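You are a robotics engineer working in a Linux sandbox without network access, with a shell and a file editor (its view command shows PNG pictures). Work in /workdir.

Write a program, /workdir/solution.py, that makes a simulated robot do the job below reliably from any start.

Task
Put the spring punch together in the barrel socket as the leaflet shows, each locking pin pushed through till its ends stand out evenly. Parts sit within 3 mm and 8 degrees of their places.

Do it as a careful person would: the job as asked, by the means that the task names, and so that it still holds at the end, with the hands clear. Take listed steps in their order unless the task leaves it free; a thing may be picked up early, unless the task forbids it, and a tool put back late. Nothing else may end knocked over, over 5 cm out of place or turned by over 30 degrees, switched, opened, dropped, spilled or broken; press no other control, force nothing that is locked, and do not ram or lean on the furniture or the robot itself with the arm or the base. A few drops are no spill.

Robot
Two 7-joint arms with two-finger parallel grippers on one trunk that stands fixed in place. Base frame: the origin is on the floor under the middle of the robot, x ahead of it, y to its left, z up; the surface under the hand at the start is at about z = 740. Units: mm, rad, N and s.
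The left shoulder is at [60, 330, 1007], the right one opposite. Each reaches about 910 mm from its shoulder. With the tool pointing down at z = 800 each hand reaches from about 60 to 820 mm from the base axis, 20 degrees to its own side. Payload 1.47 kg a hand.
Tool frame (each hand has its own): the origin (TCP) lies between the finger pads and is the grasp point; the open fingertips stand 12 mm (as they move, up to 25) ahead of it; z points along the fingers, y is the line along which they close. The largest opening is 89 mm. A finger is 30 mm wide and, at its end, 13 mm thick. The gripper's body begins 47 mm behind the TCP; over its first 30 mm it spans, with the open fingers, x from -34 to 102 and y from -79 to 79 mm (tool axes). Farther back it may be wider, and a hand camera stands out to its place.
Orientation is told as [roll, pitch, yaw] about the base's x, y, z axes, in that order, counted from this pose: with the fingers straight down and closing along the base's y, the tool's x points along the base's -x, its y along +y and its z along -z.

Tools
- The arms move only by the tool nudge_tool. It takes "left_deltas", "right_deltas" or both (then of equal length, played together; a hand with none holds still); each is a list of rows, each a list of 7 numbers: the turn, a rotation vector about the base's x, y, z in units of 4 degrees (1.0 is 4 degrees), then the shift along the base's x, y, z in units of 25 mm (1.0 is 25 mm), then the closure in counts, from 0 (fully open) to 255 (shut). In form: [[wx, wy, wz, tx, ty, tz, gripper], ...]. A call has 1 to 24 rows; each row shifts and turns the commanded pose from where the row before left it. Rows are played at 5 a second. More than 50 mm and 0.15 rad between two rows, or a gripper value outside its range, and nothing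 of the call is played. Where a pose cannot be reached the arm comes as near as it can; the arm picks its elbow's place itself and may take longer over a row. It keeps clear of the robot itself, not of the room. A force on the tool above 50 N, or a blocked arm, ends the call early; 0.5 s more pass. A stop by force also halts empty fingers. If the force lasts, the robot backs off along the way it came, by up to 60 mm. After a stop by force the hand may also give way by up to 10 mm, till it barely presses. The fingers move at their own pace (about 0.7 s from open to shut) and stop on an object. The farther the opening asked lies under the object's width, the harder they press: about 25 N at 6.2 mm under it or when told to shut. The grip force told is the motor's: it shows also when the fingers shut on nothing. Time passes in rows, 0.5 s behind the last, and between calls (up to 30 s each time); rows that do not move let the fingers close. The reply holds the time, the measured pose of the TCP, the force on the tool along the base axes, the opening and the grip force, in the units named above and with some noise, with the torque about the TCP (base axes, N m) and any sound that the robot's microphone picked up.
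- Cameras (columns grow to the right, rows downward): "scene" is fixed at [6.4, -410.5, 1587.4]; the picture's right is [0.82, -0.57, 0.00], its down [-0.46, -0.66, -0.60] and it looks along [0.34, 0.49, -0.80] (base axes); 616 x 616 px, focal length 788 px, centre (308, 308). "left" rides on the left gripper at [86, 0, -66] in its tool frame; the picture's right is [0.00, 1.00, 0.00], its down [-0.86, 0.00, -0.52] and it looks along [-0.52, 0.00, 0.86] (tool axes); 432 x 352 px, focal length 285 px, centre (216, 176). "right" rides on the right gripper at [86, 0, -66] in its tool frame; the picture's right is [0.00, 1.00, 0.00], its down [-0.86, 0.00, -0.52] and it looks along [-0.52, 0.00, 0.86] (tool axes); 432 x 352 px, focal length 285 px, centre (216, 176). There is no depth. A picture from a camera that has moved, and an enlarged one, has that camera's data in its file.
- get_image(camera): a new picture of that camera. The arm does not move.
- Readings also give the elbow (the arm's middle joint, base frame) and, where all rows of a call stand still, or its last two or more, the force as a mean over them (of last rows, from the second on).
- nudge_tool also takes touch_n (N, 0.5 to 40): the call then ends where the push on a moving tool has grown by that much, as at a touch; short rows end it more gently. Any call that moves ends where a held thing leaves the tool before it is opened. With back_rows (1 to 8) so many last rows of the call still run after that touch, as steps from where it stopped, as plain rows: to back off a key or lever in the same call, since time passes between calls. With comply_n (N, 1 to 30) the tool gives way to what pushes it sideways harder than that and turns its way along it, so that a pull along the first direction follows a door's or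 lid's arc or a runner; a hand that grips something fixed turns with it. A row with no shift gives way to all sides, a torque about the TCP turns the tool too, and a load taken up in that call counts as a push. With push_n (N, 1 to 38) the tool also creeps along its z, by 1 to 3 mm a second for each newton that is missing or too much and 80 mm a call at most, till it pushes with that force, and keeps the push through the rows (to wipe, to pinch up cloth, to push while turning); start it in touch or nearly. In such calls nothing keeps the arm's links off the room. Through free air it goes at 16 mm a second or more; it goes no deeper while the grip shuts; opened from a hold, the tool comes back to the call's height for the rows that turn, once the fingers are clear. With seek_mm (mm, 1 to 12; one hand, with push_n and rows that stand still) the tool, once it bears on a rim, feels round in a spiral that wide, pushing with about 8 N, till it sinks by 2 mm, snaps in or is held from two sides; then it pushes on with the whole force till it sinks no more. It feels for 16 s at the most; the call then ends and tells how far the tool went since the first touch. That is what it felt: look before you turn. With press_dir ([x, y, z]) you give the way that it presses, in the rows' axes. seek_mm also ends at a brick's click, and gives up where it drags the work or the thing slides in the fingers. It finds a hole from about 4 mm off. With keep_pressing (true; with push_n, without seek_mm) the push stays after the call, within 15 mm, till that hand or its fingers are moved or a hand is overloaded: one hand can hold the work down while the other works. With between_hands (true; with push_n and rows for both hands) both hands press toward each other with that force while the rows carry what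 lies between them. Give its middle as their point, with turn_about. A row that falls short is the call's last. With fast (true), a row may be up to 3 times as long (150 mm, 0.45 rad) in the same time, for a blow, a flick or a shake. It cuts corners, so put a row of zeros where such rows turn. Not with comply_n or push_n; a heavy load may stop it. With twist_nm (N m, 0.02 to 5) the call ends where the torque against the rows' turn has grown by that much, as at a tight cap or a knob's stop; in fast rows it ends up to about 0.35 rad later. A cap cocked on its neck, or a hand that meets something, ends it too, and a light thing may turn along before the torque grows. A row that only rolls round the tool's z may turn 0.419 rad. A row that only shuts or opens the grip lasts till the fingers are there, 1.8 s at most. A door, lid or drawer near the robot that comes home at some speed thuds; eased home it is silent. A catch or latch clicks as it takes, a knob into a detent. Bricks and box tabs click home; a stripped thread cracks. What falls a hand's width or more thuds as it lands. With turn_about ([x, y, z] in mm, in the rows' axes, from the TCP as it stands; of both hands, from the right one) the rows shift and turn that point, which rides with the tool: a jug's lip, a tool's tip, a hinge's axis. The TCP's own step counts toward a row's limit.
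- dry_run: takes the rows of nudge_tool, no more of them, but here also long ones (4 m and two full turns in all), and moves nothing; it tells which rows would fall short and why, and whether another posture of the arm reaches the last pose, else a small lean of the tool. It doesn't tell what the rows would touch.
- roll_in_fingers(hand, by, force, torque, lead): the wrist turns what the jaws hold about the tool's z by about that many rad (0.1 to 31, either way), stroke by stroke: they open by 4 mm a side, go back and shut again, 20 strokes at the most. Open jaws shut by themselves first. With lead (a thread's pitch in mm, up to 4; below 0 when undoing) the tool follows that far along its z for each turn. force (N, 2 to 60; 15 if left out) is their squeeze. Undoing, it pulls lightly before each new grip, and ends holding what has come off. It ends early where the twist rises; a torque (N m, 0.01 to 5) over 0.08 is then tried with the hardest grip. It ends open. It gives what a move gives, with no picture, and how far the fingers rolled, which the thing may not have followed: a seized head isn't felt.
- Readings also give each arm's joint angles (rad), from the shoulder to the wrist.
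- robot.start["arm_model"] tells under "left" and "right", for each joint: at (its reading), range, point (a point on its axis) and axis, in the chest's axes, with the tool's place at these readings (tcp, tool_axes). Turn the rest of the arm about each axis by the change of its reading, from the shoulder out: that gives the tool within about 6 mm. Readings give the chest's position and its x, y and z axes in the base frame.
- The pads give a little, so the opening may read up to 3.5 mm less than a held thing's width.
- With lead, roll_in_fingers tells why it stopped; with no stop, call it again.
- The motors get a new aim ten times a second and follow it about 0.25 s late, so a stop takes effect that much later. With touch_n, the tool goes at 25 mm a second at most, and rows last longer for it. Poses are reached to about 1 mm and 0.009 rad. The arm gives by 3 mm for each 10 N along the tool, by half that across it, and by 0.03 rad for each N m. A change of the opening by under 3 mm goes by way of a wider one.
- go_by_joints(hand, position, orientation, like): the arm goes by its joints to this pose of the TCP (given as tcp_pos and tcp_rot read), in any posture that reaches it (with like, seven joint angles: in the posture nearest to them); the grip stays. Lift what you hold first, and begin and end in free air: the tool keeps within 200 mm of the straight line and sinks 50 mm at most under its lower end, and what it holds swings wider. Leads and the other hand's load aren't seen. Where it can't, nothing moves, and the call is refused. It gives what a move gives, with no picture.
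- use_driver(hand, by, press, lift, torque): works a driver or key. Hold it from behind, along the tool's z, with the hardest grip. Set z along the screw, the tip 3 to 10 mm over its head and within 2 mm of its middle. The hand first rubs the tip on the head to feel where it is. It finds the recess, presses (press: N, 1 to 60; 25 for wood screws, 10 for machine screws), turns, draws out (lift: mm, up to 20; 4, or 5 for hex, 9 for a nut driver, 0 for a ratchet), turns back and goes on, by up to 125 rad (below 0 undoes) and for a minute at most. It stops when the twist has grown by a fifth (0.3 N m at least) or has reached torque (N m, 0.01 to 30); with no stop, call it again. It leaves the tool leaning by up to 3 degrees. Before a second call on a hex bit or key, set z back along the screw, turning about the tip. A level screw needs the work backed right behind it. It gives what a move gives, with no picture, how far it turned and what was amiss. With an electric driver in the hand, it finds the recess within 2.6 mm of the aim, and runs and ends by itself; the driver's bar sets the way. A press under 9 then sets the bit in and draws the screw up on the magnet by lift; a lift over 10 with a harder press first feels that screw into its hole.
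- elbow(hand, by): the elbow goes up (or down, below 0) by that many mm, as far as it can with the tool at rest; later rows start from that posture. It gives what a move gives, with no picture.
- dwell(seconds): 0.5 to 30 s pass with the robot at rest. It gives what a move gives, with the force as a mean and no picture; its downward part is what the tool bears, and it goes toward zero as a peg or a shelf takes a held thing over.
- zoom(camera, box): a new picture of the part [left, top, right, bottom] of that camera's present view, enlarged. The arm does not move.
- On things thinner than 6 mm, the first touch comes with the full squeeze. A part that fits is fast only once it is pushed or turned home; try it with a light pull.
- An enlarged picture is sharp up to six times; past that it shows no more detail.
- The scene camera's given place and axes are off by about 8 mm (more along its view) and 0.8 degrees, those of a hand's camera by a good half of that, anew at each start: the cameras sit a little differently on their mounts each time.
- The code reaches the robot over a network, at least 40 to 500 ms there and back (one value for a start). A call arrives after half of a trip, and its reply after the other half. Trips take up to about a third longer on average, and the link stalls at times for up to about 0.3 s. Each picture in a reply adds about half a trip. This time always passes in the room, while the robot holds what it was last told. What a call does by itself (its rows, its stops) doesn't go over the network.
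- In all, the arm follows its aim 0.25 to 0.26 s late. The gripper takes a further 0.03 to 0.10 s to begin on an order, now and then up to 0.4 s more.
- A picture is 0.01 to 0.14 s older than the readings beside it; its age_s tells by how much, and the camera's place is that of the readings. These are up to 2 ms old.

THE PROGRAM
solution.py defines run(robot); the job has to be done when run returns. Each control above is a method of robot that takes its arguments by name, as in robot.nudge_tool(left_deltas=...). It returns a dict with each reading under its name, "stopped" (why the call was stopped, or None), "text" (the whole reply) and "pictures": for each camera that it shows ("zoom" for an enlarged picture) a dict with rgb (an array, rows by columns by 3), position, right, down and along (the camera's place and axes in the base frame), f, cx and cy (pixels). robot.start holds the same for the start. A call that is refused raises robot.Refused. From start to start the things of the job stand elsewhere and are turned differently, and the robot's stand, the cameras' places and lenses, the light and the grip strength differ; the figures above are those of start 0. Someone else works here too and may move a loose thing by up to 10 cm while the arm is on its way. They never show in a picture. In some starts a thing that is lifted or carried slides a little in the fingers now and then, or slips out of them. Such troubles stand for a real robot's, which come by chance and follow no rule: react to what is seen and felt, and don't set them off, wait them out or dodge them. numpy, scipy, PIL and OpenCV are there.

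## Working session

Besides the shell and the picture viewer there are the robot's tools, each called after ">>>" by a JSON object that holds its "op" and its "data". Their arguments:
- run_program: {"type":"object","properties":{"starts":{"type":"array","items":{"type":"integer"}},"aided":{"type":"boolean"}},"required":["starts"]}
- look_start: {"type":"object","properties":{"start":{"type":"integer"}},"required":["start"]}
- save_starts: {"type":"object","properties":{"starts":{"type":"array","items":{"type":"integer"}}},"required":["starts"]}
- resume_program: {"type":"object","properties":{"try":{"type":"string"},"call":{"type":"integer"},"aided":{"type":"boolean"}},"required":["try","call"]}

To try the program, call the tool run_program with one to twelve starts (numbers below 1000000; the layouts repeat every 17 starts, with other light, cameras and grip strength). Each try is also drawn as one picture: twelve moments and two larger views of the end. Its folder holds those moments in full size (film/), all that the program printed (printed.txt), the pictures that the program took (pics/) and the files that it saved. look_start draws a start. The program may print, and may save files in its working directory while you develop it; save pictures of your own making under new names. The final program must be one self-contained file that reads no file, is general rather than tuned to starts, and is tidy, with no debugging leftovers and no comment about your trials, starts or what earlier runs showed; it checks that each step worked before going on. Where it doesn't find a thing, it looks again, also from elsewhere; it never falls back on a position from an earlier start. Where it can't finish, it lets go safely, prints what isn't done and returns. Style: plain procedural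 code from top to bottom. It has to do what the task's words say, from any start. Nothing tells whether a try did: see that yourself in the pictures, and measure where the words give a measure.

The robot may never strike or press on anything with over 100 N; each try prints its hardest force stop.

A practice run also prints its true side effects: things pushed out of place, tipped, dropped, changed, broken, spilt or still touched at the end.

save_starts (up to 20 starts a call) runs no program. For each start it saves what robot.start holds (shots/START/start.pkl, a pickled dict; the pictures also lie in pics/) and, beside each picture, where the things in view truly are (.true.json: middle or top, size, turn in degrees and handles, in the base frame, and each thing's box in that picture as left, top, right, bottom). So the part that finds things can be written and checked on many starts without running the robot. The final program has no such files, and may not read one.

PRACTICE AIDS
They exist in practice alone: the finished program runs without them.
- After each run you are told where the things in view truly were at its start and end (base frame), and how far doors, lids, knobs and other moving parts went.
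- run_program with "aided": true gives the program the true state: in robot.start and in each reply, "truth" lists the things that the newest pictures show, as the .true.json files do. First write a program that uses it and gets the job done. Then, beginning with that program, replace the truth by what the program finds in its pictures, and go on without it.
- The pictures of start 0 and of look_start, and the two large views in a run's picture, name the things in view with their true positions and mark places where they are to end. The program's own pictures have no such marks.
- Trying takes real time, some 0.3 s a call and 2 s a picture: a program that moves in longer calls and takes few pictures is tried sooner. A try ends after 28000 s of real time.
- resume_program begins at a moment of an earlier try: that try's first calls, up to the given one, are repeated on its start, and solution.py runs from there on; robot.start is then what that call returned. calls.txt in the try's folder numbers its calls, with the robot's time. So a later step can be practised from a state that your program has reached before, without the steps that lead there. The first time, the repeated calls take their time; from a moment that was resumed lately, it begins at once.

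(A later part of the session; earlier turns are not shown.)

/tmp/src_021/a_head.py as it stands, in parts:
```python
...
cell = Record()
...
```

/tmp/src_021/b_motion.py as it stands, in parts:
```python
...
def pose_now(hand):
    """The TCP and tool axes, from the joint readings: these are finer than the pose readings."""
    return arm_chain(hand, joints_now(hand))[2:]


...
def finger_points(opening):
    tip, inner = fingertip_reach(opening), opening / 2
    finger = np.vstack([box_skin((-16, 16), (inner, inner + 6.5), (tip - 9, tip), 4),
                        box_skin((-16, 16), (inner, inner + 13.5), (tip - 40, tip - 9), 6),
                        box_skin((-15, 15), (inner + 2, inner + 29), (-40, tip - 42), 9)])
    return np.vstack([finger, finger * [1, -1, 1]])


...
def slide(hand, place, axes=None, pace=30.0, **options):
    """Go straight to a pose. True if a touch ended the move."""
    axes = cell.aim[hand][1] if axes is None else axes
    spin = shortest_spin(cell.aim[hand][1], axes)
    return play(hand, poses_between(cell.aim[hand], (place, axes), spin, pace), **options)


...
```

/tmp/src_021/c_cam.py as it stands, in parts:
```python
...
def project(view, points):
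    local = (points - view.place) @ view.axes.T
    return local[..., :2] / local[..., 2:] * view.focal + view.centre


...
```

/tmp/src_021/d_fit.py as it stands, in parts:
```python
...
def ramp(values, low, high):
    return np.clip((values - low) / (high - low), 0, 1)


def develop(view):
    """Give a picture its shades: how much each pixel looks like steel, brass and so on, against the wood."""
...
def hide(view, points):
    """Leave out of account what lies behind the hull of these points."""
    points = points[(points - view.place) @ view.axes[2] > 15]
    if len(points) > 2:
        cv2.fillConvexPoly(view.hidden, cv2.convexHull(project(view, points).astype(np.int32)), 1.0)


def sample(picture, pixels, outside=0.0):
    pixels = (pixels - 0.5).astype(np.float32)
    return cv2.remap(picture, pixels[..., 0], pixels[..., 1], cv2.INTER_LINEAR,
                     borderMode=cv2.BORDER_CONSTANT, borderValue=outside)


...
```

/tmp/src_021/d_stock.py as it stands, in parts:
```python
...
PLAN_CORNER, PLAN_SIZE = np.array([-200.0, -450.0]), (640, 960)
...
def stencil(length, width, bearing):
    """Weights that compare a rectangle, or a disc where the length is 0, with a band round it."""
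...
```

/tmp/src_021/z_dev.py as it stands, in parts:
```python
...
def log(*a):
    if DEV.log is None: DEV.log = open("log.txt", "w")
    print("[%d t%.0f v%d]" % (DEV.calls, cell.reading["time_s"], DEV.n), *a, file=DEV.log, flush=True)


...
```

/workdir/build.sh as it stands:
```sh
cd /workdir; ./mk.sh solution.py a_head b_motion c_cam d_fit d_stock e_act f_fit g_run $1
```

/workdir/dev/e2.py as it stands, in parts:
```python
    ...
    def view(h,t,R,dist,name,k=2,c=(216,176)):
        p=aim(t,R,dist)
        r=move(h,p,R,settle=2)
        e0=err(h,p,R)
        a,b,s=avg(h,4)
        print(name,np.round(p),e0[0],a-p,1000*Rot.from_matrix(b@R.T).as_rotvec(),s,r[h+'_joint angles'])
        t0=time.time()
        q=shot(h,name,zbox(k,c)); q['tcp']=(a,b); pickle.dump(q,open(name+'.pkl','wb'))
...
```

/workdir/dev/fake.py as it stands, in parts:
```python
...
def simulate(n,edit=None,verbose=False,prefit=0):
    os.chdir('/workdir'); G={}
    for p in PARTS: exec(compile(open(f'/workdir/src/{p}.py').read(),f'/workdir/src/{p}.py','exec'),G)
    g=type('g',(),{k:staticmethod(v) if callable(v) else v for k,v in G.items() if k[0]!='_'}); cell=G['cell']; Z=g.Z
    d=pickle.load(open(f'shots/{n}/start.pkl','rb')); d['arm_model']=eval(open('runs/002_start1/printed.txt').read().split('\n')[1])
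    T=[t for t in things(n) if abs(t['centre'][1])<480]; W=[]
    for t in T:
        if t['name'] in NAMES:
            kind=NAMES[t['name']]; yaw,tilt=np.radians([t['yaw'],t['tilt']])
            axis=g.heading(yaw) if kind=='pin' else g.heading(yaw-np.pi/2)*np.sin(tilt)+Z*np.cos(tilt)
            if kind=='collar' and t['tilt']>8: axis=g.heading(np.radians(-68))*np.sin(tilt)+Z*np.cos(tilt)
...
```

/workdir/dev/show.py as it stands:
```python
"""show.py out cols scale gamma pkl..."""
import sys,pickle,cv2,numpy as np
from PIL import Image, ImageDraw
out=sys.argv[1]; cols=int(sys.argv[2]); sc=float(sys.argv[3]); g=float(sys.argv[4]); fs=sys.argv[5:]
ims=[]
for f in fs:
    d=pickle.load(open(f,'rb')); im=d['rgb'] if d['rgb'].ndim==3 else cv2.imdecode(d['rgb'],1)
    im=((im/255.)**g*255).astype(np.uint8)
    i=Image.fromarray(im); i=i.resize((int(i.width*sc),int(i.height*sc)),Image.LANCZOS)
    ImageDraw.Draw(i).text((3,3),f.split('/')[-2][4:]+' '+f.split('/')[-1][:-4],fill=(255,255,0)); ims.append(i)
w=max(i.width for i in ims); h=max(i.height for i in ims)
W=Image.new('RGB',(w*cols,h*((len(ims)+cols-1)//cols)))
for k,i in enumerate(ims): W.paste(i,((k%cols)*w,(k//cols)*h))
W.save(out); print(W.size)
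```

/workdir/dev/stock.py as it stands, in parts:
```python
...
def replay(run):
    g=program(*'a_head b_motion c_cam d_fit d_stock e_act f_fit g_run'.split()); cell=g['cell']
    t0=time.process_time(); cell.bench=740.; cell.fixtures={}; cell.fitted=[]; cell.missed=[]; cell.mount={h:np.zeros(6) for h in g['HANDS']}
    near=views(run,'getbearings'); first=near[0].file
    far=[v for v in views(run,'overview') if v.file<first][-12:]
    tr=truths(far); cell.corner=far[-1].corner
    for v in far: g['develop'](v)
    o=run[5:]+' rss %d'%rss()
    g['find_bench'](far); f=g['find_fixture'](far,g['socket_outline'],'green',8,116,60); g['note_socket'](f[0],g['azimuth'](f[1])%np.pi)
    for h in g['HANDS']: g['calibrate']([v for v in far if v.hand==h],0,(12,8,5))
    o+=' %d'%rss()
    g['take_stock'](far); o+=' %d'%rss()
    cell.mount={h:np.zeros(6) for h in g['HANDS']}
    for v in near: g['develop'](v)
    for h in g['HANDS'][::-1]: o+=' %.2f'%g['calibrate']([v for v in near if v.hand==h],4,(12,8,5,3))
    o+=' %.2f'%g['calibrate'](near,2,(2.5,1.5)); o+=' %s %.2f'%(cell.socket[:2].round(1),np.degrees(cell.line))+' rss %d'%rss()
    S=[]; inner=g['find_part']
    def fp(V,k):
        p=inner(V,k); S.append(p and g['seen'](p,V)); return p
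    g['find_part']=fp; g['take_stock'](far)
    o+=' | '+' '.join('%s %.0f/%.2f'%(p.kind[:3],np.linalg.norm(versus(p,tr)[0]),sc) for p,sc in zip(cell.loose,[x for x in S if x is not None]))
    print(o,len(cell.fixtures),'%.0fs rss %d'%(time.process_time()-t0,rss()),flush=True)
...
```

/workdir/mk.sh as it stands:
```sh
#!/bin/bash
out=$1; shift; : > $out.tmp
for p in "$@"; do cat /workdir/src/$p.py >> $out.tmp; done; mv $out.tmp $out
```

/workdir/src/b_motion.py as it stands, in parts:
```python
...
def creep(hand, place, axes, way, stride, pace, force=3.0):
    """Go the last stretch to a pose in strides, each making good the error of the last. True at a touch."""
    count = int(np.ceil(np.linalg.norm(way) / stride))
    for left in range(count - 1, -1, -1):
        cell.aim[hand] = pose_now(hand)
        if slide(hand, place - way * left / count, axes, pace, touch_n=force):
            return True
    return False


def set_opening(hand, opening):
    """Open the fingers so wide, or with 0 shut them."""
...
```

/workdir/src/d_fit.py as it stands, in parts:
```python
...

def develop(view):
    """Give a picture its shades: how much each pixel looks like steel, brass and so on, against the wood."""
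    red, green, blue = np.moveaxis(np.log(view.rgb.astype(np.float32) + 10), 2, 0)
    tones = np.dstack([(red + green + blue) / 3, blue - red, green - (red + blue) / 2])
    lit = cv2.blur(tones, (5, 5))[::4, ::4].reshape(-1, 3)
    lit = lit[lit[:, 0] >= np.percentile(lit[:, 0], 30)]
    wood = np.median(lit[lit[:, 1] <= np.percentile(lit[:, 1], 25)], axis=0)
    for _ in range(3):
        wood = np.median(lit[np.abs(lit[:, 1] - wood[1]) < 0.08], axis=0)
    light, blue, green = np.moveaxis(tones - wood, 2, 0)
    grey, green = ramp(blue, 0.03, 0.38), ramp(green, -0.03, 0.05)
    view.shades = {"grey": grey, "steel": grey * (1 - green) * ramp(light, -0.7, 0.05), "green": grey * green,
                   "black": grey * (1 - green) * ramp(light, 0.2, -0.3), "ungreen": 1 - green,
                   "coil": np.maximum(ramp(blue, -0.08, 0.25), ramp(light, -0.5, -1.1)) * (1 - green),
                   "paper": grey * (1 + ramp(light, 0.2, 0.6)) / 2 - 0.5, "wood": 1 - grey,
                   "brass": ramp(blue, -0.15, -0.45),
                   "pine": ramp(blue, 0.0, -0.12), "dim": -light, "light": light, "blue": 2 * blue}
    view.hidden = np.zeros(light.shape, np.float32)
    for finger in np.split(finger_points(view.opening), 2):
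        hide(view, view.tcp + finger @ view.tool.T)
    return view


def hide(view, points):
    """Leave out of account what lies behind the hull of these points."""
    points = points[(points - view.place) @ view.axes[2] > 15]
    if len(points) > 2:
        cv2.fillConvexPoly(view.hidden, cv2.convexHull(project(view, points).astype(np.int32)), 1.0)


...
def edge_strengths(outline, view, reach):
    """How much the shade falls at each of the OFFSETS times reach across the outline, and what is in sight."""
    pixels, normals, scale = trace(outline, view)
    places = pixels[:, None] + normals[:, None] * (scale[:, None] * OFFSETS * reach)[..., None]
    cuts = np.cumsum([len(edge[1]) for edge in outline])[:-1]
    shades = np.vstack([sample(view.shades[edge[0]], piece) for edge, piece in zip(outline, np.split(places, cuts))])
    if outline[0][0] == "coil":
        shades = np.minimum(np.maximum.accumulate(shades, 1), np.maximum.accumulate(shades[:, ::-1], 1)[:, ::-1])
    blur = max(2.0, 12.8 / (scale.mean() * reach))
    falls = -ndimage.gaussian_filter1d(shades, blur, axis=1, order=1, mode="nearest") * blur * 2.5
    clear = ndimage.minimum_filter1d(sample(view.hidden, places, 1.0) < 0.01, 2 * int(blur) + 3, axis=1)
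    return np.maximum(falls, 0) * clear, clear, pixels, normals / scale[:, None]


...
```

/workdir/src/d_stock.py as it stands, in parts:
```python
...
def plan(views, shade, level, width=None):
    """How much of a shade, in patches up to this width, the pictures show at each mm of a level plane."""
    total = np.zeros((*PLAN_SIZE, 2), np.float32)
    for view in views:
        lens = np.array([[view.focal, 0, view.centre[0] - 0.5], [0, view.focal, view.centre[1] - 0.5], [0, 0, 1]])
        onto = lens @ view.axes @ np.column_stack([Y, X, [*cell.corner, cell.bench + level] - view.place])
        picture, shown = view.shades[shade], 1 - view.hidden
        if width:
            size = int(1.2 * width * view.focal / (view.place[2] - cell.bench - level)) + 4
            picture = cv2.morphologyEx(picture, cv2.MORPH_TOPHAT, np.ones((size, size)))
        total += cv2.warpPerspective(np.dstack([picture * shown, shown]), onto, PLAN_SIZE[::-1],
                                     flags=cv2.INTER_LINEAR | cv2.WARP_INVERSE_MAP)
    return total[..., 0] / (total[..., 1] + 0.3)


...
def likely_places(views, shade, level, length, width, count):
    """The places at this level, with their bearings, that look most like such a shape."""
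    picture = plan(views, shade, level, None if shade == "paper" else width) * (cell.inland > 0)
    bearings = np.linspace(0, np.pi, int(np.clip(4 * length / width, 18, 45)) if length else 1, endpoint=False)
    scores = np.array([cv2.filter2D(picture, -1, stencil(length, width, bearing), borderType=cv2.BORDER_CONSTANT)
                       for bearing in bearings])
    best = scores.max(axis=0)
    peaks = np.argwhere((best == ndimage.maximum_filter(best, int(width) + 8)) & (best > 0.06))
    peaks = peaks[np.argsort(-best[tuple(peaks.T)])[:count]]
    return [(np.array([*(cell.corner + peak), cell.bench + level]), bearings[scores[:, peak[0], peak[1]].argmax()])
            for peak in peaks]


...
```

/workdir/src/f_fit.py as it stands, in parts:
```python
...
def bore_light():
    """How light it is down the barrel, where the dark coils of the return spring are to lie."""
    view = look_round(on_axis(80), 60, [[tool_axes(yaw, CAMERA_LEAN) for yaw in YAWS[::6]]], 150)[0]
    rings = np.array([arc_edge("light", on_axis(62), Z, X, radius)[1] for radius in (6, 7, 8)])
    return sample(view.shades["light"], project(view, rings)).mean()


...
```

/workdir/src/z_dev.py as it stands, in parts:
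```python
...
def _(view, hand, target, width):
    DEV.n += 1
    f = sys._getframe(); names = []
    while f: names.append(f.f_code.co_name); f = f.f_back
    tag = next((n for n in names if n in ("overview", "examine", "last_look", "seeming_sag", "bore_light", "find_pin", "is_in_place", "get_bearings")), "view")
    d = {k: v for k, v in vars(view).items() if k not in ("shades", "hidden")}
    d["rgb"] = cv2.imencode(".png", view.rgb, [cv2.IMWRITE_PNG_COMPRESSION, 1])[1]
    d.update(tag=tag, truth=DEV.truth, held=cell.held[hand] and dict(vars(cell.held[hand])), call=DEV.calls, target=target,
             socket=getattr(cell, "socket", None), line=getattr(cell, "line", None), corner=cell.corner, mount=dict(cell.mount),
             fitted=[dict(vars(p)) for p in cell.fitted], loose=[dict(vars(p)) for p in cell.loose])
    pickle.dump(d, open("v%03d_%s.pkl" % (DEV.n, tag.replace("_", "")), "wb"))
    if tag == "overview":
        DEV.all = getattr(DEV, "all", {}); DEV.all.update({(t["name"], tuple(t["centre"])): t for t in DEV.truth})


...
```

```bash
cd /workdir && cat > dev/ed.py <<'E'
def sub(f,a,b,n=1):
    f='/workdir/src/'+f+'.py'; s=open(f).read(); assert s.count(a)==n,(f,a,s.count(a)); open(f,'w').write(s.replace(a,b))
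def cut(f,start,end,b):
    f='/workdir/src/'+f+'.py'; s=open(f).read(); assert s.count(start)==1,(f,start); i=s.index(start); j=s.index(end,i+1) if end else len(s); open(f,'w').write(s[:i]+b+s[j:])
E
./py - <<'E'
from ed import *
cut('d_fit','def develop','def hide(','''def develop(view):
    """Give a picture its tones: how much lighter, bluer and greener than the bench's wood each pixel is."""
    red, green, blue = np.moveaxis(np.log(view.rgb.astype(np.float32) + 10), 2, 0)
    tones = np.dstack([(red + green + blue) / 3, blue - red, green - (red + blue) / 2])
    lit = cv2.blur(tones, (5, 5))[::4, ::4].reshape(-1, 3)
    lit = lit[lit[:, 0] >= np.percentile(lit[:, 0], 30)]
    wood = np.median(lit[lit[:, 1] <= np.percentile(lit[:, 1], 25)], axis=0)
    for _ in range(3):
        wood = np.median(lit[np.abs(lit[:, 1] - wood[1]) < 0.08], axis=0)
    view.tones, view.hidden = tones - wood, np.zeros(red.shape, np.float32)
    for finger in np.split(finger_points(view.opening), 2):
        hide(view, view.tcp + finger @ view.tool.T)
    return view


def likeness(tones, shade):
    """How much these tones look like steel, brass and so on."""
    light, blue, green = tones[..., 0], tones[..., 1], ramp(tones[..., 2], -0.03, 0.05)
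    grey = ramp(blue, 0.03, 0.38)
    return {"grey": lambda: grey, "wood": lambda: 1 - grey, "green": lambda: grey * green, "ungreen": lambda: 1 - green,
            "steel": lambda: grey * (1 - green) * ramp(light, -0.7, 0.05),
            "black": lambda: grey * (1 - green) * ramp(light, 0.2, -0.3),
            "coil": lambda: np.maximum(ramp(blue, -0.08, 0.25), ramp(light, -0.5, -1.1)) * (1 - green),
            "paper": lambda: grey * (1 + ramp(light, 0.2, 0.6)) / 2 - 0.5,
            "brass": lambda: ramp(blue, -0.15, -0.45), "pine": lambda: ramp(blue, 0.0, -0.12),
            "dim": lambda: -light, "light": lambda: light, "blue": lambda: 2 * blue}[shade]()


''')
sub('d_fit','''    shades = np.vstack([sample(view.shades[edge[0]], piece) for edge, piece in zip(outline, np.split(places, cuts))])
''','''    tones = np.split(sample(view.tones, places), cuts)
    shades = np.vstack([likeness(piece, edge[0]) for edge, piece in zip(outline, tones)])
''')
sub('d_stock','view.shades[shade]','likeness(view.tones, shade)')
sub('f_fit','sample(view.shades["light"], project(view, rings)).mean()','likeness(sample(view.tones, project(view, rings)), "light").mean()')
sub('z_dev','("shades", "hidden")','("tones", "hidden")')
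sub('d_stock','''    bearings = np.linspace(0, np.pi, int(np.clip(4 * length / width, 18, 45)) if length else 1, endpoint=False)
    scores = np.array([cv2.filter2D(picture, -1, stencil(length, width, bearing), borderType=cv2.BORDER_CONSTANT)
                       for bearing in bearings])
    best = scores.max(axis=0)
''','''    best, bearings = np.zeros((2, *PLAN_SIZE), np.float32)
    for bearing in np.linspace(0, np.pi, int(np.clip(4 * length / width, 18, 45)) if length else 1, endpoint=False):
        score = cv2.filter2D(picture, -1, stencil(length, width, bearing), borderType=cv2.BORDER_CONSTANT)
        bearings[score > best] = bearing
        best = np.maximum(best, score)
''')
sub('d_stock','''    return [(np.array([*(cell.corner + peak), cell.bench + level]), bearings[scores[:, peak[0], peak[1]].argmax()])
            for peak in peaks]''','''    return [(np.array([*(cell.corner + peak), cell.bench + level]), float(bearings[tuple(peak)])) for peak in peaks]''')
sub('b_motion','''    """Go the last stretch to a pose in strides, each making good the error of the last. True at a touch."""
    count = int(np.ceil(np.linalg.norm(way) / stride))
    for left in range(count - 1, -1, -1):
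        cell.aim[hand] = pose_now(hand)
        if slide(hand, place - way * left / count, axes, pace, touch_n=force):
            return True
''','''    """Go the last stretch to a pose in strides, each making good the error of the last. True at a touch.

    A touch counts only at a slow pace; after one at a faster pace the stride is tried on slowly."""
    count = int(np.ceil(np.linalg.norm(way) / stride))
    for left in range(count - 1, -1, -1):
        cell.aim[hand] = pose_now(hand)
        if all(slide(hand, place - way * left / count, axes, speed, touch_n=force)
               for speed in [pace] + [1.5] * (pace > 1.5)):
            return True
''')
E
(for r in 140 141 144; do ./py dev/stock.py runs/021_start$r; done > /tmp/f1.txt & for r in 145 148 149; do ./py dev/stock.py runs/021_start$r; done > /tmp/f2.txt; wait); cat /tmp/f1.txt /tmp/f2.txt
```

```text
021_start140 rss 127 186 186 0.79 0.74 0.80 [317.  -10.1] 89.90 rss 191 | bar 1/0.84 plu 1/0.72 col 3/0.65 out 4/0.25 pin 0/0.75 pin 0/0.68 ret 1/0.35 5 40s rss 217
021_start141 rss 128 187 187 0.75 0.80 0.80 [ 316.9 -109.9] 90.11 rss 200 | bar 1/0.70 plu 1/0.75 col 1/0.65 out 0/0.45 pin 2/0.70 pin 1/0.64 ret 1/0.56 5 38s rss 222
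021_start144 rss 128 187 187 0.75 0.77 0.77 [ 317.5 -110. ] 89.78 rss 200 | bar 1/0.62 plu 1/0.69 col 1/0.70 out 2/0.33 pin 1/0.67 pin 1/0.63 ret 2/0.43 5 37s rss 215
021_start145 rss 129 188 188 0.72 0.78 0.78 [ 316.9 -110. ] 89.75 rss 208 | bar 1/0.66 plu 0/0.70 col 2/0.65 out 1/0.35 pin 1/0.73 pin 1/0.67 ret 1/0.60 5 41s rss 220
021_start148 rss 128 187 187 0.68 0.73 0.74 [317.  -10.2] 89.59 rss 200 | bar 1/0.66 plu 1/0.71 col 2/0.67 out 2/0.34 pin 1/0.74 pin 1/0.67 ret 1/0.42 5 38s rss 214
021_start149 rss 128 187 187 0.74 0.76 0.79 [366.9  -9.9] 90.09 rss 200 | bar 1/0.60 plu 1/0.65 col 1/0.76 out 1/0.36 pin 1/0.66 pin 0/0.64 ret 2/0.51 5 37s rss 222
```

```bash
cd /workdir && ./build.sh z_dev && ./py dev/fake.py 2
```

```text
#### layout 2
  cal views 6
  cal views 6
  views 12
  cal views 8
  cal views 9
  cal views 17
  views 12
  picked left barrel [ 0.   0.  11.6] [ 1.  0. -0.]
  set down barrel [140.  120.   12.5]
  picked right barrel [-2.6  0.  20.6] [-0.7  0.  -0.7]
  set down barrel [140.  120.   42.5]
  picked left barrel [-0.   0.  31.5] [ 0.  0. -1.]
  picked left return spring [-0.  0. 35.] [ 0.  0. -1.]
  picked right plunger [-0.  0. 59.] [ 0.  0. -1.]
  picked left pin [28.   0.  20.9] [1. 0. 0.]
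  picked right outer spring [-0.  0. 14.] [ 0.  0. -1.]
  picked right collar [ 0.4  0.  20.5] [ 0.  0. -1.]
  picked right pin [28.   0.  20.9] [ 1.  0. -0.]
The punch is assembled.
  cpu 9 t 836 {'calls': 490, 'pics': 88, 'nolook': 0}
```

>>> {"op": "run_program", "data": {"starts": [152,153,154,155,156,158,159,160,163,164,167,168], "aided": true}}

```text
start 152: the program ran to its end; ended at 1015 s after 582 calls; force stops 0; side effects: none; picture: runs/022_start152/film.png
truly, at the start (base frame, mm): drilled barrel middle [387.0, 87.0, 782.0], turned -21.0 degrees; return spring middle [398.0, 220.0, 768.0], turned -72.0 degrees; pointed plunger middle [416.0, 164.0, 816.0], turned -72.0 degrees; locking pin middle [461.0, -258.0, 743.0], turned -126.0 degrees; outer spring middle [524.0, -71.0, 759.0], turned 108.0 degrees; brass collar middle [543.0, 321.0, 744.0], turned -19.0 degrees; locking pin middle [513.0, 104.0, 743.0], turned -123.0 degrees; plunger stand middle [397.0, 222.0, 765.0], turned -72.0 degrees; pin rest middle [377.0, -160.0, 752.0], turned -90.0 degrees
truly, at the end (base frame, mm): drilled barrel middle [367.0, -10.0, 792.0], turned -88.0 degrees; return spring middle [367.0, -10.0, 778.0], turned -88.0 degrees; pointed plunger middle [367.0, -10.0, 828.0], turned -90.0 degrees; locking pin middle [367.0, -11.0, 885.0], turned -90.0 degrees; outer spring middle [367.0, -10.0, 854.0], turned 110.0 degrees; brass collar middle [367.0, -10.0, 877.0], turned -17.0 degrees; locking pin middle [367.0, -11.0, 822.0], turned -89.0 degrees; scrap tray middle [492.0, -550.0, 754.0], turned -90.0 degrees
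The punch is assembled.

start 153: the program ran to its end; ended at 933 s after 644 calls; force stops 0; side effects: none; picture: runs/022_start153/film.png
truly, at the start (base frame, mm): drilled barrel middle [449.0, 73.0, 782.0], turned -78.0 degrees; return spring middle [374.0, 162.0, 768.0], turned -88.0 degrees; pointed plunger middle [375.0, 104.0, 816.0], turned -88.0 degrees; locking pin middle [241.0, -180.0, 743.0], turned -90.0 degrees; outer spring middle [423.0, -129.0, 759.0], turned 65.0 degrees; brass collar middle [254.0, 58.0, 744.0], turned -128.0 degrees; locking pin middle [238.0, -117.0, 743.0], turned 158.0 degrees; plunger stand middle [373.0, 164.0, 765.0], turned -88.0 degrees; leaflet middle [653.0, -10.0, 873.0], turned -99.0 degrees; scrap tray middle [442.0, -550.0, 754.0], turned -90.0 degrees; pin rest middle [327.0, -160.0, 752.0], turned -90.0 degrees
truly, at the end (base frame, mm): drilled barrel middle [317.0, -10.0, 792.0], turned -90.0 degrees; pointed plunger middle [317.0, -10.0, 828.0], turned -92.0 degrees; locking pin middle [317.0, -8.0, 885.0], turned -90.0 degrees; outer spring middle [317.0, -10.0, 854.0], turned 75.0 degrees; brass collar middle [317.0, -10.0, 877.0], turned -129.0 degrees; locking pin middle [317.0, -10.0, 822.0], turned 89.0 degrees; scrap tray middle [442.0, -550.0, 754.0], turned -90.0 degrees; leaflet middle [641.0, -750.0, 873.0], turned -90.0 degrees
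Setback: the outer spring is no longer where it was
The punch is assembled.

start 154: the program ran to its end; ended at 1071 s after 692 calls; force stops 0; side effects: none; picture: runs/022_start154/film.png
truly, at the start (base frame, mm): drilled barrel middle [412.0, 240.0, 782.0], turned -179.0 degrees; return spring middle [283.0, 102.0, 768.0], turned -69.0 degrees; pointed plunger middle [304.0, 48.0, 816.0], turned -69.0 degrees; locking pin middle [385.0, -199.0, 743.0], turned 111.0 degrees; outer spring middle [346.0, -36.0, 759.0], turned 70.0 degrees; brass collar middle [320.0, -193.0, 744.0], turned 68.0 degrees; locking pin middle [249.0, -62.0, 743.0], turned -32.0 degrees; leaflet middle [615.0, -118.0, 873.0], turned -98.0 degrees; pin rest middle [327.0, -260.0, 752.0], turned -90.0 degrees; plunger stand middle [282.0, 104.0, 765.0], turned -69.0 degrees
truly, at the end (base frame, mm): drilled barrel middle [317.0, -110.0, 792.0], turned 90.0 degrees; return spring middle [317.0, -111.0, 778.0], turned -60.0 degrees; pointed plunger middle [317.0, -110.0, 828.0], turned -90.0 degrees; locking pin middle [317.0, -111.0, 885.0], turned 90.0 degrees; outer spring middle [317.0, -109.0, 854.0], turned 70.0 degrees; brass collar middle [317.0, -109.0, 877.0], turned 68.0 degrees; locking pin middle [317.0, -111.0, 822.0], turned -91.0 degrees; scrap tray middle [442.0, -650.0, 754.0], turned -90.0 degrees
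Setback: the fingers came down on something at the return spring
The punch is assembled.

start 155: the program ran to its end; ended at 1387 s after 851 calls; force stops 0; side effects: none; picture: runs/022_start155/film.png
truly, at the start (base frame, mm): drilled barrel middle [216.0, -134.0, 753.0], turned -91.0 degrees; return spring middle [386.0, 91.0, 768.0], turned -127.0 degrees; pointed plunger middle [351.0, 45.0, 816.0], turned -127.0 degrees; locking pin middle [477.0, -115.0, 743.0], turned 112.0 degrees; outer spring middle [426.0, -90.0, 759.0], turned -4.0 degrees; brass collar middle [481.0, -128.0, 747.0], turned 143.0 degrees; locking pin middle [262.0, 38.0, 743.0], turned -5.0 degrees; plunger stand middle [387.0, 92.0, 765.0], turned -127.0 degrees; pin rest middle [327.0, -260.0, 752.0], turned -90.0 degrees; leaflet middle [633.0, -68.0, 873.0], turned -84.0 degrees
truly, at the end (base frame, mm): drilled barrel middle [317.0, -110.0, 792.0], turned -92.0 degrees; pointed plunger middle [317.0, -110.0, 828.0], turned -88.0 degrees; locking pin middle [317.0, -109.0, 885.0], turned 90.0 degrees; outer spring middle [317.0, -110.0, 854.0], turned -2.0 degrees; brass collar middle [317.0, -110.0, 877.0], turned 148.0 degrees; locking pin middle [317.0, -111.0, 822.0], turned -90.0 degrees; scrap tray middle [442.0, -650.0, 754.0], turned -90.0 degrees
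Setback: the collar does not go in
The punch is assembled.

start 156: the program ran to its end; ended at 905 s after 591 calls; force stops 0; side effects: none; picture: runs/022_start156/film.png
truly, at the start (base frame, mm): drilled barrel middle [482.0, 63.0, 782.0], turned -71.0 degrees; return spring middle [394.0, 41.0, 768.0], turned -82.0 degrees; pointed plunger middle [402.0, -16.0, 816.0], turned -82.0 degrees; locking pin middle [277.0, -370.0, 743.0], turned 80.0 degrees; outer spring middle [375.0, -154.0, 759.0], turned -125.0 degrees; brass collar middle [243.0, 43.0, 744.0], turned 90.0 degrees; locking pin middle [248.0, -55.0, 743.0], turned -101.0 degrees; leaflet middle [608.0, -210.0, 873.0], turned -82.0 degrees; plunger stand middle [394.0, 43.0, 765.0], turned -82.0 degrees; pin rest middle [327.0, -260.0, 752.0], turned -90.0 degrees; scrap tray middle [442.0, -650.0, 754.0], turned -90.0 degrees
truly, at the end (base frame, mm): drilled barrel middle [317.0, -110.0, 792.0], turned -89.0 degrees; return spring middle [317.0, -110.0, 778.0], turned -56.0 degrees; pointed plunger middle [317.0, -110.0, 828.0], turned -88.0 degrees; locking pin middle [317.0, -110.0, 885.0], turned -90.0 degrees; outer spring middle [317.0, -110.0, 854.0], turned -125.0 degrees; brass collar middle [317.0, -111.0, 877.0], turned 90.0 degrees; locking pin middle [317.0, -110.0, 822.0], turned -89.0 degrees; scrap tray middle [442.0, -650.0, 754.0], turned -90.0 degrees
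The punch is assembled.

start 158: the program ran to its end; ended at 1085 s after 818 calls; force stops 0; side effects: none; picture: runs/022_start158/film.png
truly, at the start (base frame, mm): drilled barrel middle [271.0, 49.0, 782.0], turned 78.0 degrees; return spring middle [429.0, 77.0, 768.0], turned -110.0 degrees; pointed plunger middle [409.0, 22.0, 816.0], turned -110.0 degrees; locking pin middle [260.0, -370.0, 743.0], turned 33.0 degrees; outer spring middle [315.0, 20.0, 759.0], turned -83.0 degrees; brass collar middle [295.0, -28.0, 744.0], turned -14.0 degrees; locking pin middle [250.0, -91.0, 743.0], turned -34.0 degrees; plunger stand middle [430.0, 79.0, 765.0], turned -110.0 degrees; pin rest middle [327.0, -260.0, 752.0], turned -90.0 degrees; leaflet middle [654.0, -77.0, 873.0], turned -103.0 degrees
truly, at the end (base frame, mm): drilled barrel middle [317.0, -110.0, 792.0], turned 90.0 degrees; pointed plunger middle [317.0, -110.0, 828.0], turned -89.0 degrees; locking pin middle [317.0, -111.0, 885.0], turned 90.0 degrees; outer spring middle [317.0, -110.0, 854.0], turned -86.0 degrees; brass collar middle [317.0, -110.0, 877.0], turned -31.0 degrees; locking pin middle [317.0, -110.0, 822.0], turned -90.0 degrees; scrap tray middle [442.0, -650.0, 754.0], turned -90.0 degrees
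Setback: the outer spring is not where it seemed to be
The punch is assembled.

start 159: the program ran to its end; ended at 1123 s after 760 calls; force stops 0; side effects: none; picture: runs/022_start159/film.png
truly, at the start (base frame, mm): drilled barrel middle [288.0, 93.0, 782.0], turned 26.0 degrees; return spring middle [354.0, 214.0, 768.0], turned -99.0 degrees; pointed plunger middle [346.0, 157.0, 816.0], turned -99.0 degrees; locking pin middle [306.0, 25.0, 751.0], turned -19.0 degrees; outer spring middle [429.0, 160.0, 759.0], turned -172.0 degrees; brass collar middle [226.0, -63.0, 744.0], turned -71.0 degrees; locking pin middle [396.0, -78.0, 743.0], turned 44.0 degrees; leaflet middle [558.0, -109.0, 873.0], turned -86.0 degrees; plunger stand middle [354.0, 216.0, 765.0], turned -99.0 degrees; pin rest middle [327.0, -160.0, 752.0], turned -90.0 degrees
truly, at the end (base frame, mm): drilled barrel middle [317.0, -10.0, 792.0], turned -91.0 degrees; return spring middle [317.0, -9.0, 778.0], turned -91.0 degrees; pointed plunger middle [317.0, -10.0, 828.0], turned -91.0 degrees; locking pin middle [317.0, -10.0, 822.0], turned -90.0 degrees; outer spring middle [317.0, -10.0, 854.0], turned -174.0 degrees; brass collar middle [317.0, -10.0, 877.0], turned -73.0 degrees; locking pin middle [317.0, -10.0, 885.0], turned 90.0 degrees; scrap tray middle [442.0, -550.0, 754.0], turned -90.0 degrees; leaflet middle [641.0, -750.0, 873.0], turned -90.0 degrees
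Setback: the pin slipped out of the fingers
Setback: stopped in row 1 (right hand): the held thing left the tool; the commanded pose is now the measured one
The punch is assembled.

start 160: the program ran to its end; ended at 1111 s after 587 calls; force stops 0; side effects: none; picture: runs/022_start160/film.png
truly, at the start (base frame, mm): drilled barrel middle [226.0, 98.0, 782.0], turned -25.0 degrees; return spring middle [366.0, 164.0, 768.0], turned -76.0 degrees; pointed plunger middle [380.0, 108.0, 816.0], turned -76.0 degrees; locking pin middle [393.0, -68.0, 743.0], turned -170.0 degrees; outer spring middle [237.0, -114.0, 759.0], turned -57.0 degrees; brass collar middle [452.0, 174.0, 744.0], turned 122.0 degrees; locking pin middle [389.0, 43.0, 743.0], turned -20.0 degrees; leaflet middle [564.0, -175.0, 873.0], turned -93.0 degrees; pin rest middle [327.0, -210.0, 752.0], turned -90.0 degrees; plunger stand middle [365.0, 166.0, 765.0], turned -76.0 degrees
truly, at the end (base frame, mm): drilled barrel middle [226.0, 98.0, 782.0], turned -25.0 degrees; return spring middle [366.0, 164.0, 768.0], turned -76.0 degrees; pointed plunger middle [380.0, 108.0, 816.0], turned -76.0 degrees; locking pin middle [515.0, 121.0, 743.0], turned 135.0 degrees; outer spring middle [237.0, -114.0, 759.0], turned -57.0 degrees; brass collar middle [452.0, 174.0, 744.0], turned 122.0 degrees; locking pin middle [389.0, 43.0, 743.0], turned -20.0 degrees; scrap tray middle [442.0, -600.0, 754.0], turned -90.0 degrees
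Setback: the barrel's cross hole is not to be seen
Setback: the barrel's cross hole is not to be seen
Setback: the barrel's cross hole is not to be seen
Setback: the barrel's cross hole is not to be seen
Setback: the barrel's cross hole is not to be seen
Setback: the barrel's cross hole is not to be seen
Setback: the barrel's cross hole is not to be seen
Setback: the barrel's cross hole is not to be seen
Not done: fit the barrel (step 1); fit the return spring (step 2); fit the plunger (step 3); fit the pin (step 4); fit the outer spring (step 5); fit the collar (step 6); fit the pin (step 7); check the lower pin

start 163: the program ran to its end; ended at 953 s after 656 calls; force stops 0; side effects: none; picture: runs/022_start163/film.png
truly, at the start (base frame, mm): drilled barrel middle [385.0, -91.0, 782.0], turned 10.0 degrees; return spring middle [377.0, 70.0, 768.0], turned -90.0 degrees; pointed plunger middle [377.0, 12.0, 816.0], turned -90.0 degrees; locking pin middle [259.0, 49.0, 743.0], turned 6.0 degrees; outer spring middle [245.0, 110.0, 759.0], turned -22.0 degrees; brass collar middle [415.0, -176.0, 744.0], turned 78.0 degrees; locking pin middle [266.0, 3.0, 743.0], turned -57.0 degrees; leaflet middle [593.0, -208.0, 873.0], turned -93.0 degrees; pin rest middle [327.0, -260.0, 752.0], turned -90.0 degrees; plunger stand middle [377.0, 72.0, 765.0], turned -90.0 degrees
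truly, at the end (base frame, mm): drilled barrel middle [317.0, -110.0, 792.0], turned 90.0 degrees; pointed plunger middle [317.0, -110.0, 828.0], turned -90.0 degrees; locking pin middle [317.0, -111.0, 885.0], turned 90.0 degrees; outer spring middle [317.0, -110.0, 854.0], turned -36.0 degrees; brass collar middle [317.0, -111.0, 877.0], turned 77.0 degrees; locking pin middle [317.0, -111.0, 822.0], turned -90.0 degrees; scrap tray middle [442.0, -650.0, 754.0], turned -90.0 degrees
Setback: the outer spring is not where it seemed to be
The punch is assembled.

start 164: the program ran to its end; ended at 1492 s after 824 calls; force stops 0; side effects: none; picture: runs/022_start164/film.png
truly, at the start (base frame, mm): drilled barrel middle [219.0, -157.0, 782.0], turned 125.0 degrees; return spring middle [404.0, 73.0, 768.0], turned -83.0 degrees; pointed plunger middle [411.0, 16.0, 816.0], turned -83.0 degrees; locking pin middle [370.0, -343.0, 743.0], turned 26.0 degrees; outer spring middle [283.0, 120.0, 759.0], turned -144.0 degrees; brass collar middle [294.0, 222.0, 744.0], turned -145.0 degrees; locking pin middle [409.0, -125.0, 743.0], turned -90.0 degrees; plunger stand middle [404.0, 75.0, 765.0], turned -83.0 degrees; pin rest middle [327.0, -260.0, 752.0], turned -90.0 degrees; leaflet middle [608.0, -41.0, 873.0], turned -80.0 degrees
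truly, at the end (base frame, mm): drilled barrel middle [317.0, -110.0, 792.0], turned 89.0 degrees; pointed plunger middle [317.0, -110.0, 828.0], turned -91.0 degrees; locking pin middle [317.0, -111.0, 822.0], turned 90.0 degrees; outer spring middle [317.0, -110.0, 854.0], turned -143.0 degrees; brass collar middle [317.0, -110.0, 877.0], turned -129.0 degrees; locking pin middle [317.0, -111.0, 885.0], turned -91.0 degrees; scrap tray middle [442.0, -650.0, 754.0], turned -90.0 degrees
Setback: the collar slipped out of the fingers
Setback: the collar slipped out of the fingers
Setback: stopped in row 1 (left hand): the held thing left the tool; the commanded pose is now the measured one
Setback: the collar is no longer where it was
The punch is assembled.

start 167: the program ran to its end; ended at 1221 s after 650 calls; force stops 0; side effects: none; picture: runs/022_start167/film.png
truly, at the start (base frame, mm): drilled barrel middle [498.0, 96.0, 782.0], turned 28.0 degrees; return spring middle [672.0, 177.0, 768.0], turned -108.0 degrees; pointed plunger middle [654.0, 122.0, 816.0], turned -108.0 degrees; locking pin middle [549.0, 165.0, 743.0], turned -139.0 degrees; outer spring middle [495.0, 44.0, 759.0], turned -85.0 degrees; brass collar middle [620.0, 4.0, 744.0], turned 35.0 degrees; locking pin middle [683.0, -79.0, 743.0], turned -5.0 degrees; pin rest middle [577.0, -110.0, 752.0], turned -90.0 degrees
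truly, at the end (base frame, mm): drilled barrel middle [497.0, 97.0, 782.0], turned 24.0 degrees; return spring middle [672.0, 177.0, 768.0], turned -108.0 degrees; pointed plunger middle [654.0, 122.0, 816.0], turned -108.0 degrees; locking pin middle [549.0, 165.0, 743.0], turned -139.0 degrees; outer spring middle [495.0, 44.0, 759.0], turned -85.0 degrees; brass collar middle [709.0, 11.0, 744.0], turned 49.0 degrees; locking pin middle [683.0, -79.0, 743.0], turned -5.0 degrees
Setback: the barrel slipped out of the fingers
Setback: the barrel's cross hole is not to be seen
Setback: the barrel's cross hole is not to be seen
Setback: the barrel's cross hole is not to be seen
Setback: the barrel's cross hole is not to be seen
Setback: the barrel's cross hole is not to be seen
Setback: the barrel's cross hole is not to be seen
Setback: the barrel's cross hole is not to be seen
Not done: fit the barrel (step 1); fit the return spring (step 2); fit the plunger (step 3); fit the pin (step 4); fit the outer spring (step 5); fit the collar (step 6); fit the pin (step 7); check the lower pin

start 168: the program ran to its end; ended at 1088 s after 594 calls; force stops 0; side effects: none; picture: runs/022_start168/film.png
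truly, at the start (base frame, mm): drilled barrel middle [237.0, 61.0, 782.0], turned 130.0 degrees; return spring middle [376.0, 92.0, 768.0], turned -99.0 degrees; pointed plunger middle [367.0, 35.0, 816.0], turned -99.0 degrees; locking pin middle [240.0, -82.0, 743.0], turned 138.0 degrees; outer spring middle [471.0, -113.0, 759.0], turned 146.0 degrees; brass collar middle [462.0, -1.0, 744.0], turned -136.0 degrees; locking pin middle [423.0, -129.0, 743.0], turned 130.0 degrees; plunger stand middle [376.0, 94.0, 765.0], turned -99.0 degrees; pin rest middle [327.0, -260.0, 752.0], turned -90.0 degrees; leaflet middle [644.0, -190.0, 873.0], turned -83.0 degrees
truly, at the end (base frame, mm): drilled barrel middle [224.0, 11.0, 782.0], turned 127.0 degrees; return spring middle [376.0, 92.0, 768.0], turned -99.0 degrees; pointed plunger middle [367.0, 35.0, 816.0], turned -99.0 degrees; locking pin middle [489.0, 100.0, 743.0], turned 135.0 degrees; outer spring middle [471.0, -113.0, 759.0], turned 146.0 degrees; brass collar middle [462.0, -1.0, 744.0], turned -136.0 degrees; locking pin middle [423.0, -129.0, 743.0], turned 130.0 degrees; scrap tray middle [442.0, -650.0, 754.0], turned -90.0 degrees; pin rest middle [327.0, -260.0, 752.0], turned -90.0 degrees
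Setback: the barrel is not where it seemed to be
Setback: the barrel's cross hole is not to be seen
Setback: the barrel's cross hole is not to be seen
Setback: the barrel's cross hole is not to be seen
Setback: the barrel's cross hole is not to be seen
Setback: the barrel's cross hole is not to be seen
Setback: the barrel's cross hole is not to be seen
Setback: the barrel's cross hole is not to be seen
Not done: fit the barrel (step 1); fit the return spring (step 2); fit the plunger (step 3); fit the pin (step 4); fit the outer spring (step 5); fit the collar (step 6); fit the pin (step 7); check the lower pin
```

```bash
cd /workdir; for k in 160 167 168; do echo == $k; grep -E "FAILED|examine|sag|picked|STOP" runs/022_start$k/log.txt | cut -c1-170 | head -9; done
```

```text
== 160
[102 t198 v30]    examine pin at [394.1 -67.9 743. ] err [1.1 0.1 0. ] tilt 90/0 yaw err -0.1 0.75
[102 t198 v30]    examine pin at [394.1 -67.9 743. ] err [1.1 0.1 0. ] tilt 90/0 yaw err -0.1 0.75
[118 t228 v31]    picked right pin [15.6  0.  21.7] [-57.3   0.   -0. ] yaw -170 w 6.1
[135 t267 v34]    examine FAILED barrel at [227.4  98.1 782.5] err [1.4 0.1 0.5] tilt 0/0 [0.02] 0.6
[135 t267 v34] SETBACK the barrel's cross hole is not to be seen | examine < take < fit_upright < do_step
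[199 t392 v52]    examine FAILED barrel at [226.6  98.5 782.5] err [0.6 0.5 0.5] tilt 0/0 [0.05] 0.6
[199 t392 v52] SETBACK the barrel's cross hole is not to be seen | examine < take < fit_upright < do_step
[263 t513 v70]    examine FAILED barrel at [227.6  98.5 782.5] err [1.6 0.5 0.5] tilt 0/0 [0.01] 0.6
[263 t513 v70] SETBACK the barrel's cross hole is not to be seen | examine < take < fit_upright < do_step
== 167
[144 t244 v42]    examine collar at [619.6   4.5 744. ] err [-0.4  0.5  0. ] tilt 0/0 0.97
[144 t244 v42]    examine collar at [619.6   4.5 744. ] err [-0.4  0.5  0. ] tilt 0/0 0.97
[158 t265 v43]    picked left collar [-9.6  0.  22. ] [ 16.8   0.  -54.8] yaw 165 w 25.8
[176 t294 v46]    examine barrel at [498.4  95.9 782.5] err [ 0.4 -0.1  0.5] tilt 0/0 bore err -2.1 0.78
[194 t318 v48]    sag 0.0 barrel at [497.6  96.8 781.5] err [-0.4 -0.2 -1.5] tilt 0/0 bore err -2.1
[197 t322 v49]    sag -1.0 barrel at [497.5  96.4 801.5] err [ 0.5  0.4 -0.5] tilt 0/0 bore err -2.2
[197 t322 v49]    picked left barrel [ 0.2  0.  32.9] [ -0.1   0.  -57.3] yaw -150 w 24.8
[198 t322 v49]    STOP stopped in row 7 (left hand): the held thing left the tool; the commanded pose is now the measured one
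[263 t451 v67]    examine FAILED barrel at [496.3  98.  782.5] err [-0.7  1.   0.5] tilt 0/0 [0.03] 0.01
== 168
[105 t199 v31]    examine pin at [240.8 -82.1 743. ] err [ 0.8 -0.1  0. ] tilt 90/0 yaw err 0.1 0.69
[105 t199 v31]    examine pin at [240.8 -82.1 743. ] err [ 0.8 -0.1  0. ] tilt 90/0 yaw err 0.1 0.69
[122 t223 v32]    picked left pin [28.2  0.  22.5] [57.3  0.   0.2] yaw 138 w 6.0
[141 t259 v35]    examine FAILED barrel at [236.4  61.8 782.5] err [12.4 50.8  0.5] tilt 0/0 [0.0] 0.62
[141 t259 v35] SETBACK the barrel is not where it seemed to be | examine < take < fit_upright < do_step
[205 t376 v53]    examine FAILED barrel at [223.3  11.2 782.5] err [-0.7  0.2  0.5] tilt 0/0 [0.05] 0.62
[205 t376 v53] SETBACK the barrel's cross hole is not to be seen | examine < take < fit_upright < do_step
[269 t495 v71]    examine FAILED barrel at [223.   11.  782.5] err [-1.   0.   0.5] tilt 0/0 [0.04] 0.62
[269 t495 v71] SETBACK the barrel's cross hole is not to be seen | examine < take < fit_upright < do_step
```

```bash
cd /workdir && ./py dev/show.py /tmp/a.png 3 1.0 0.8 runs/022_start160/v03[234]_*.pkl runs/022_start167/v06[567]_*.pkl runs/022_start168/v05[123]_*.pkl
```

```text
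(1296, 1056)
```

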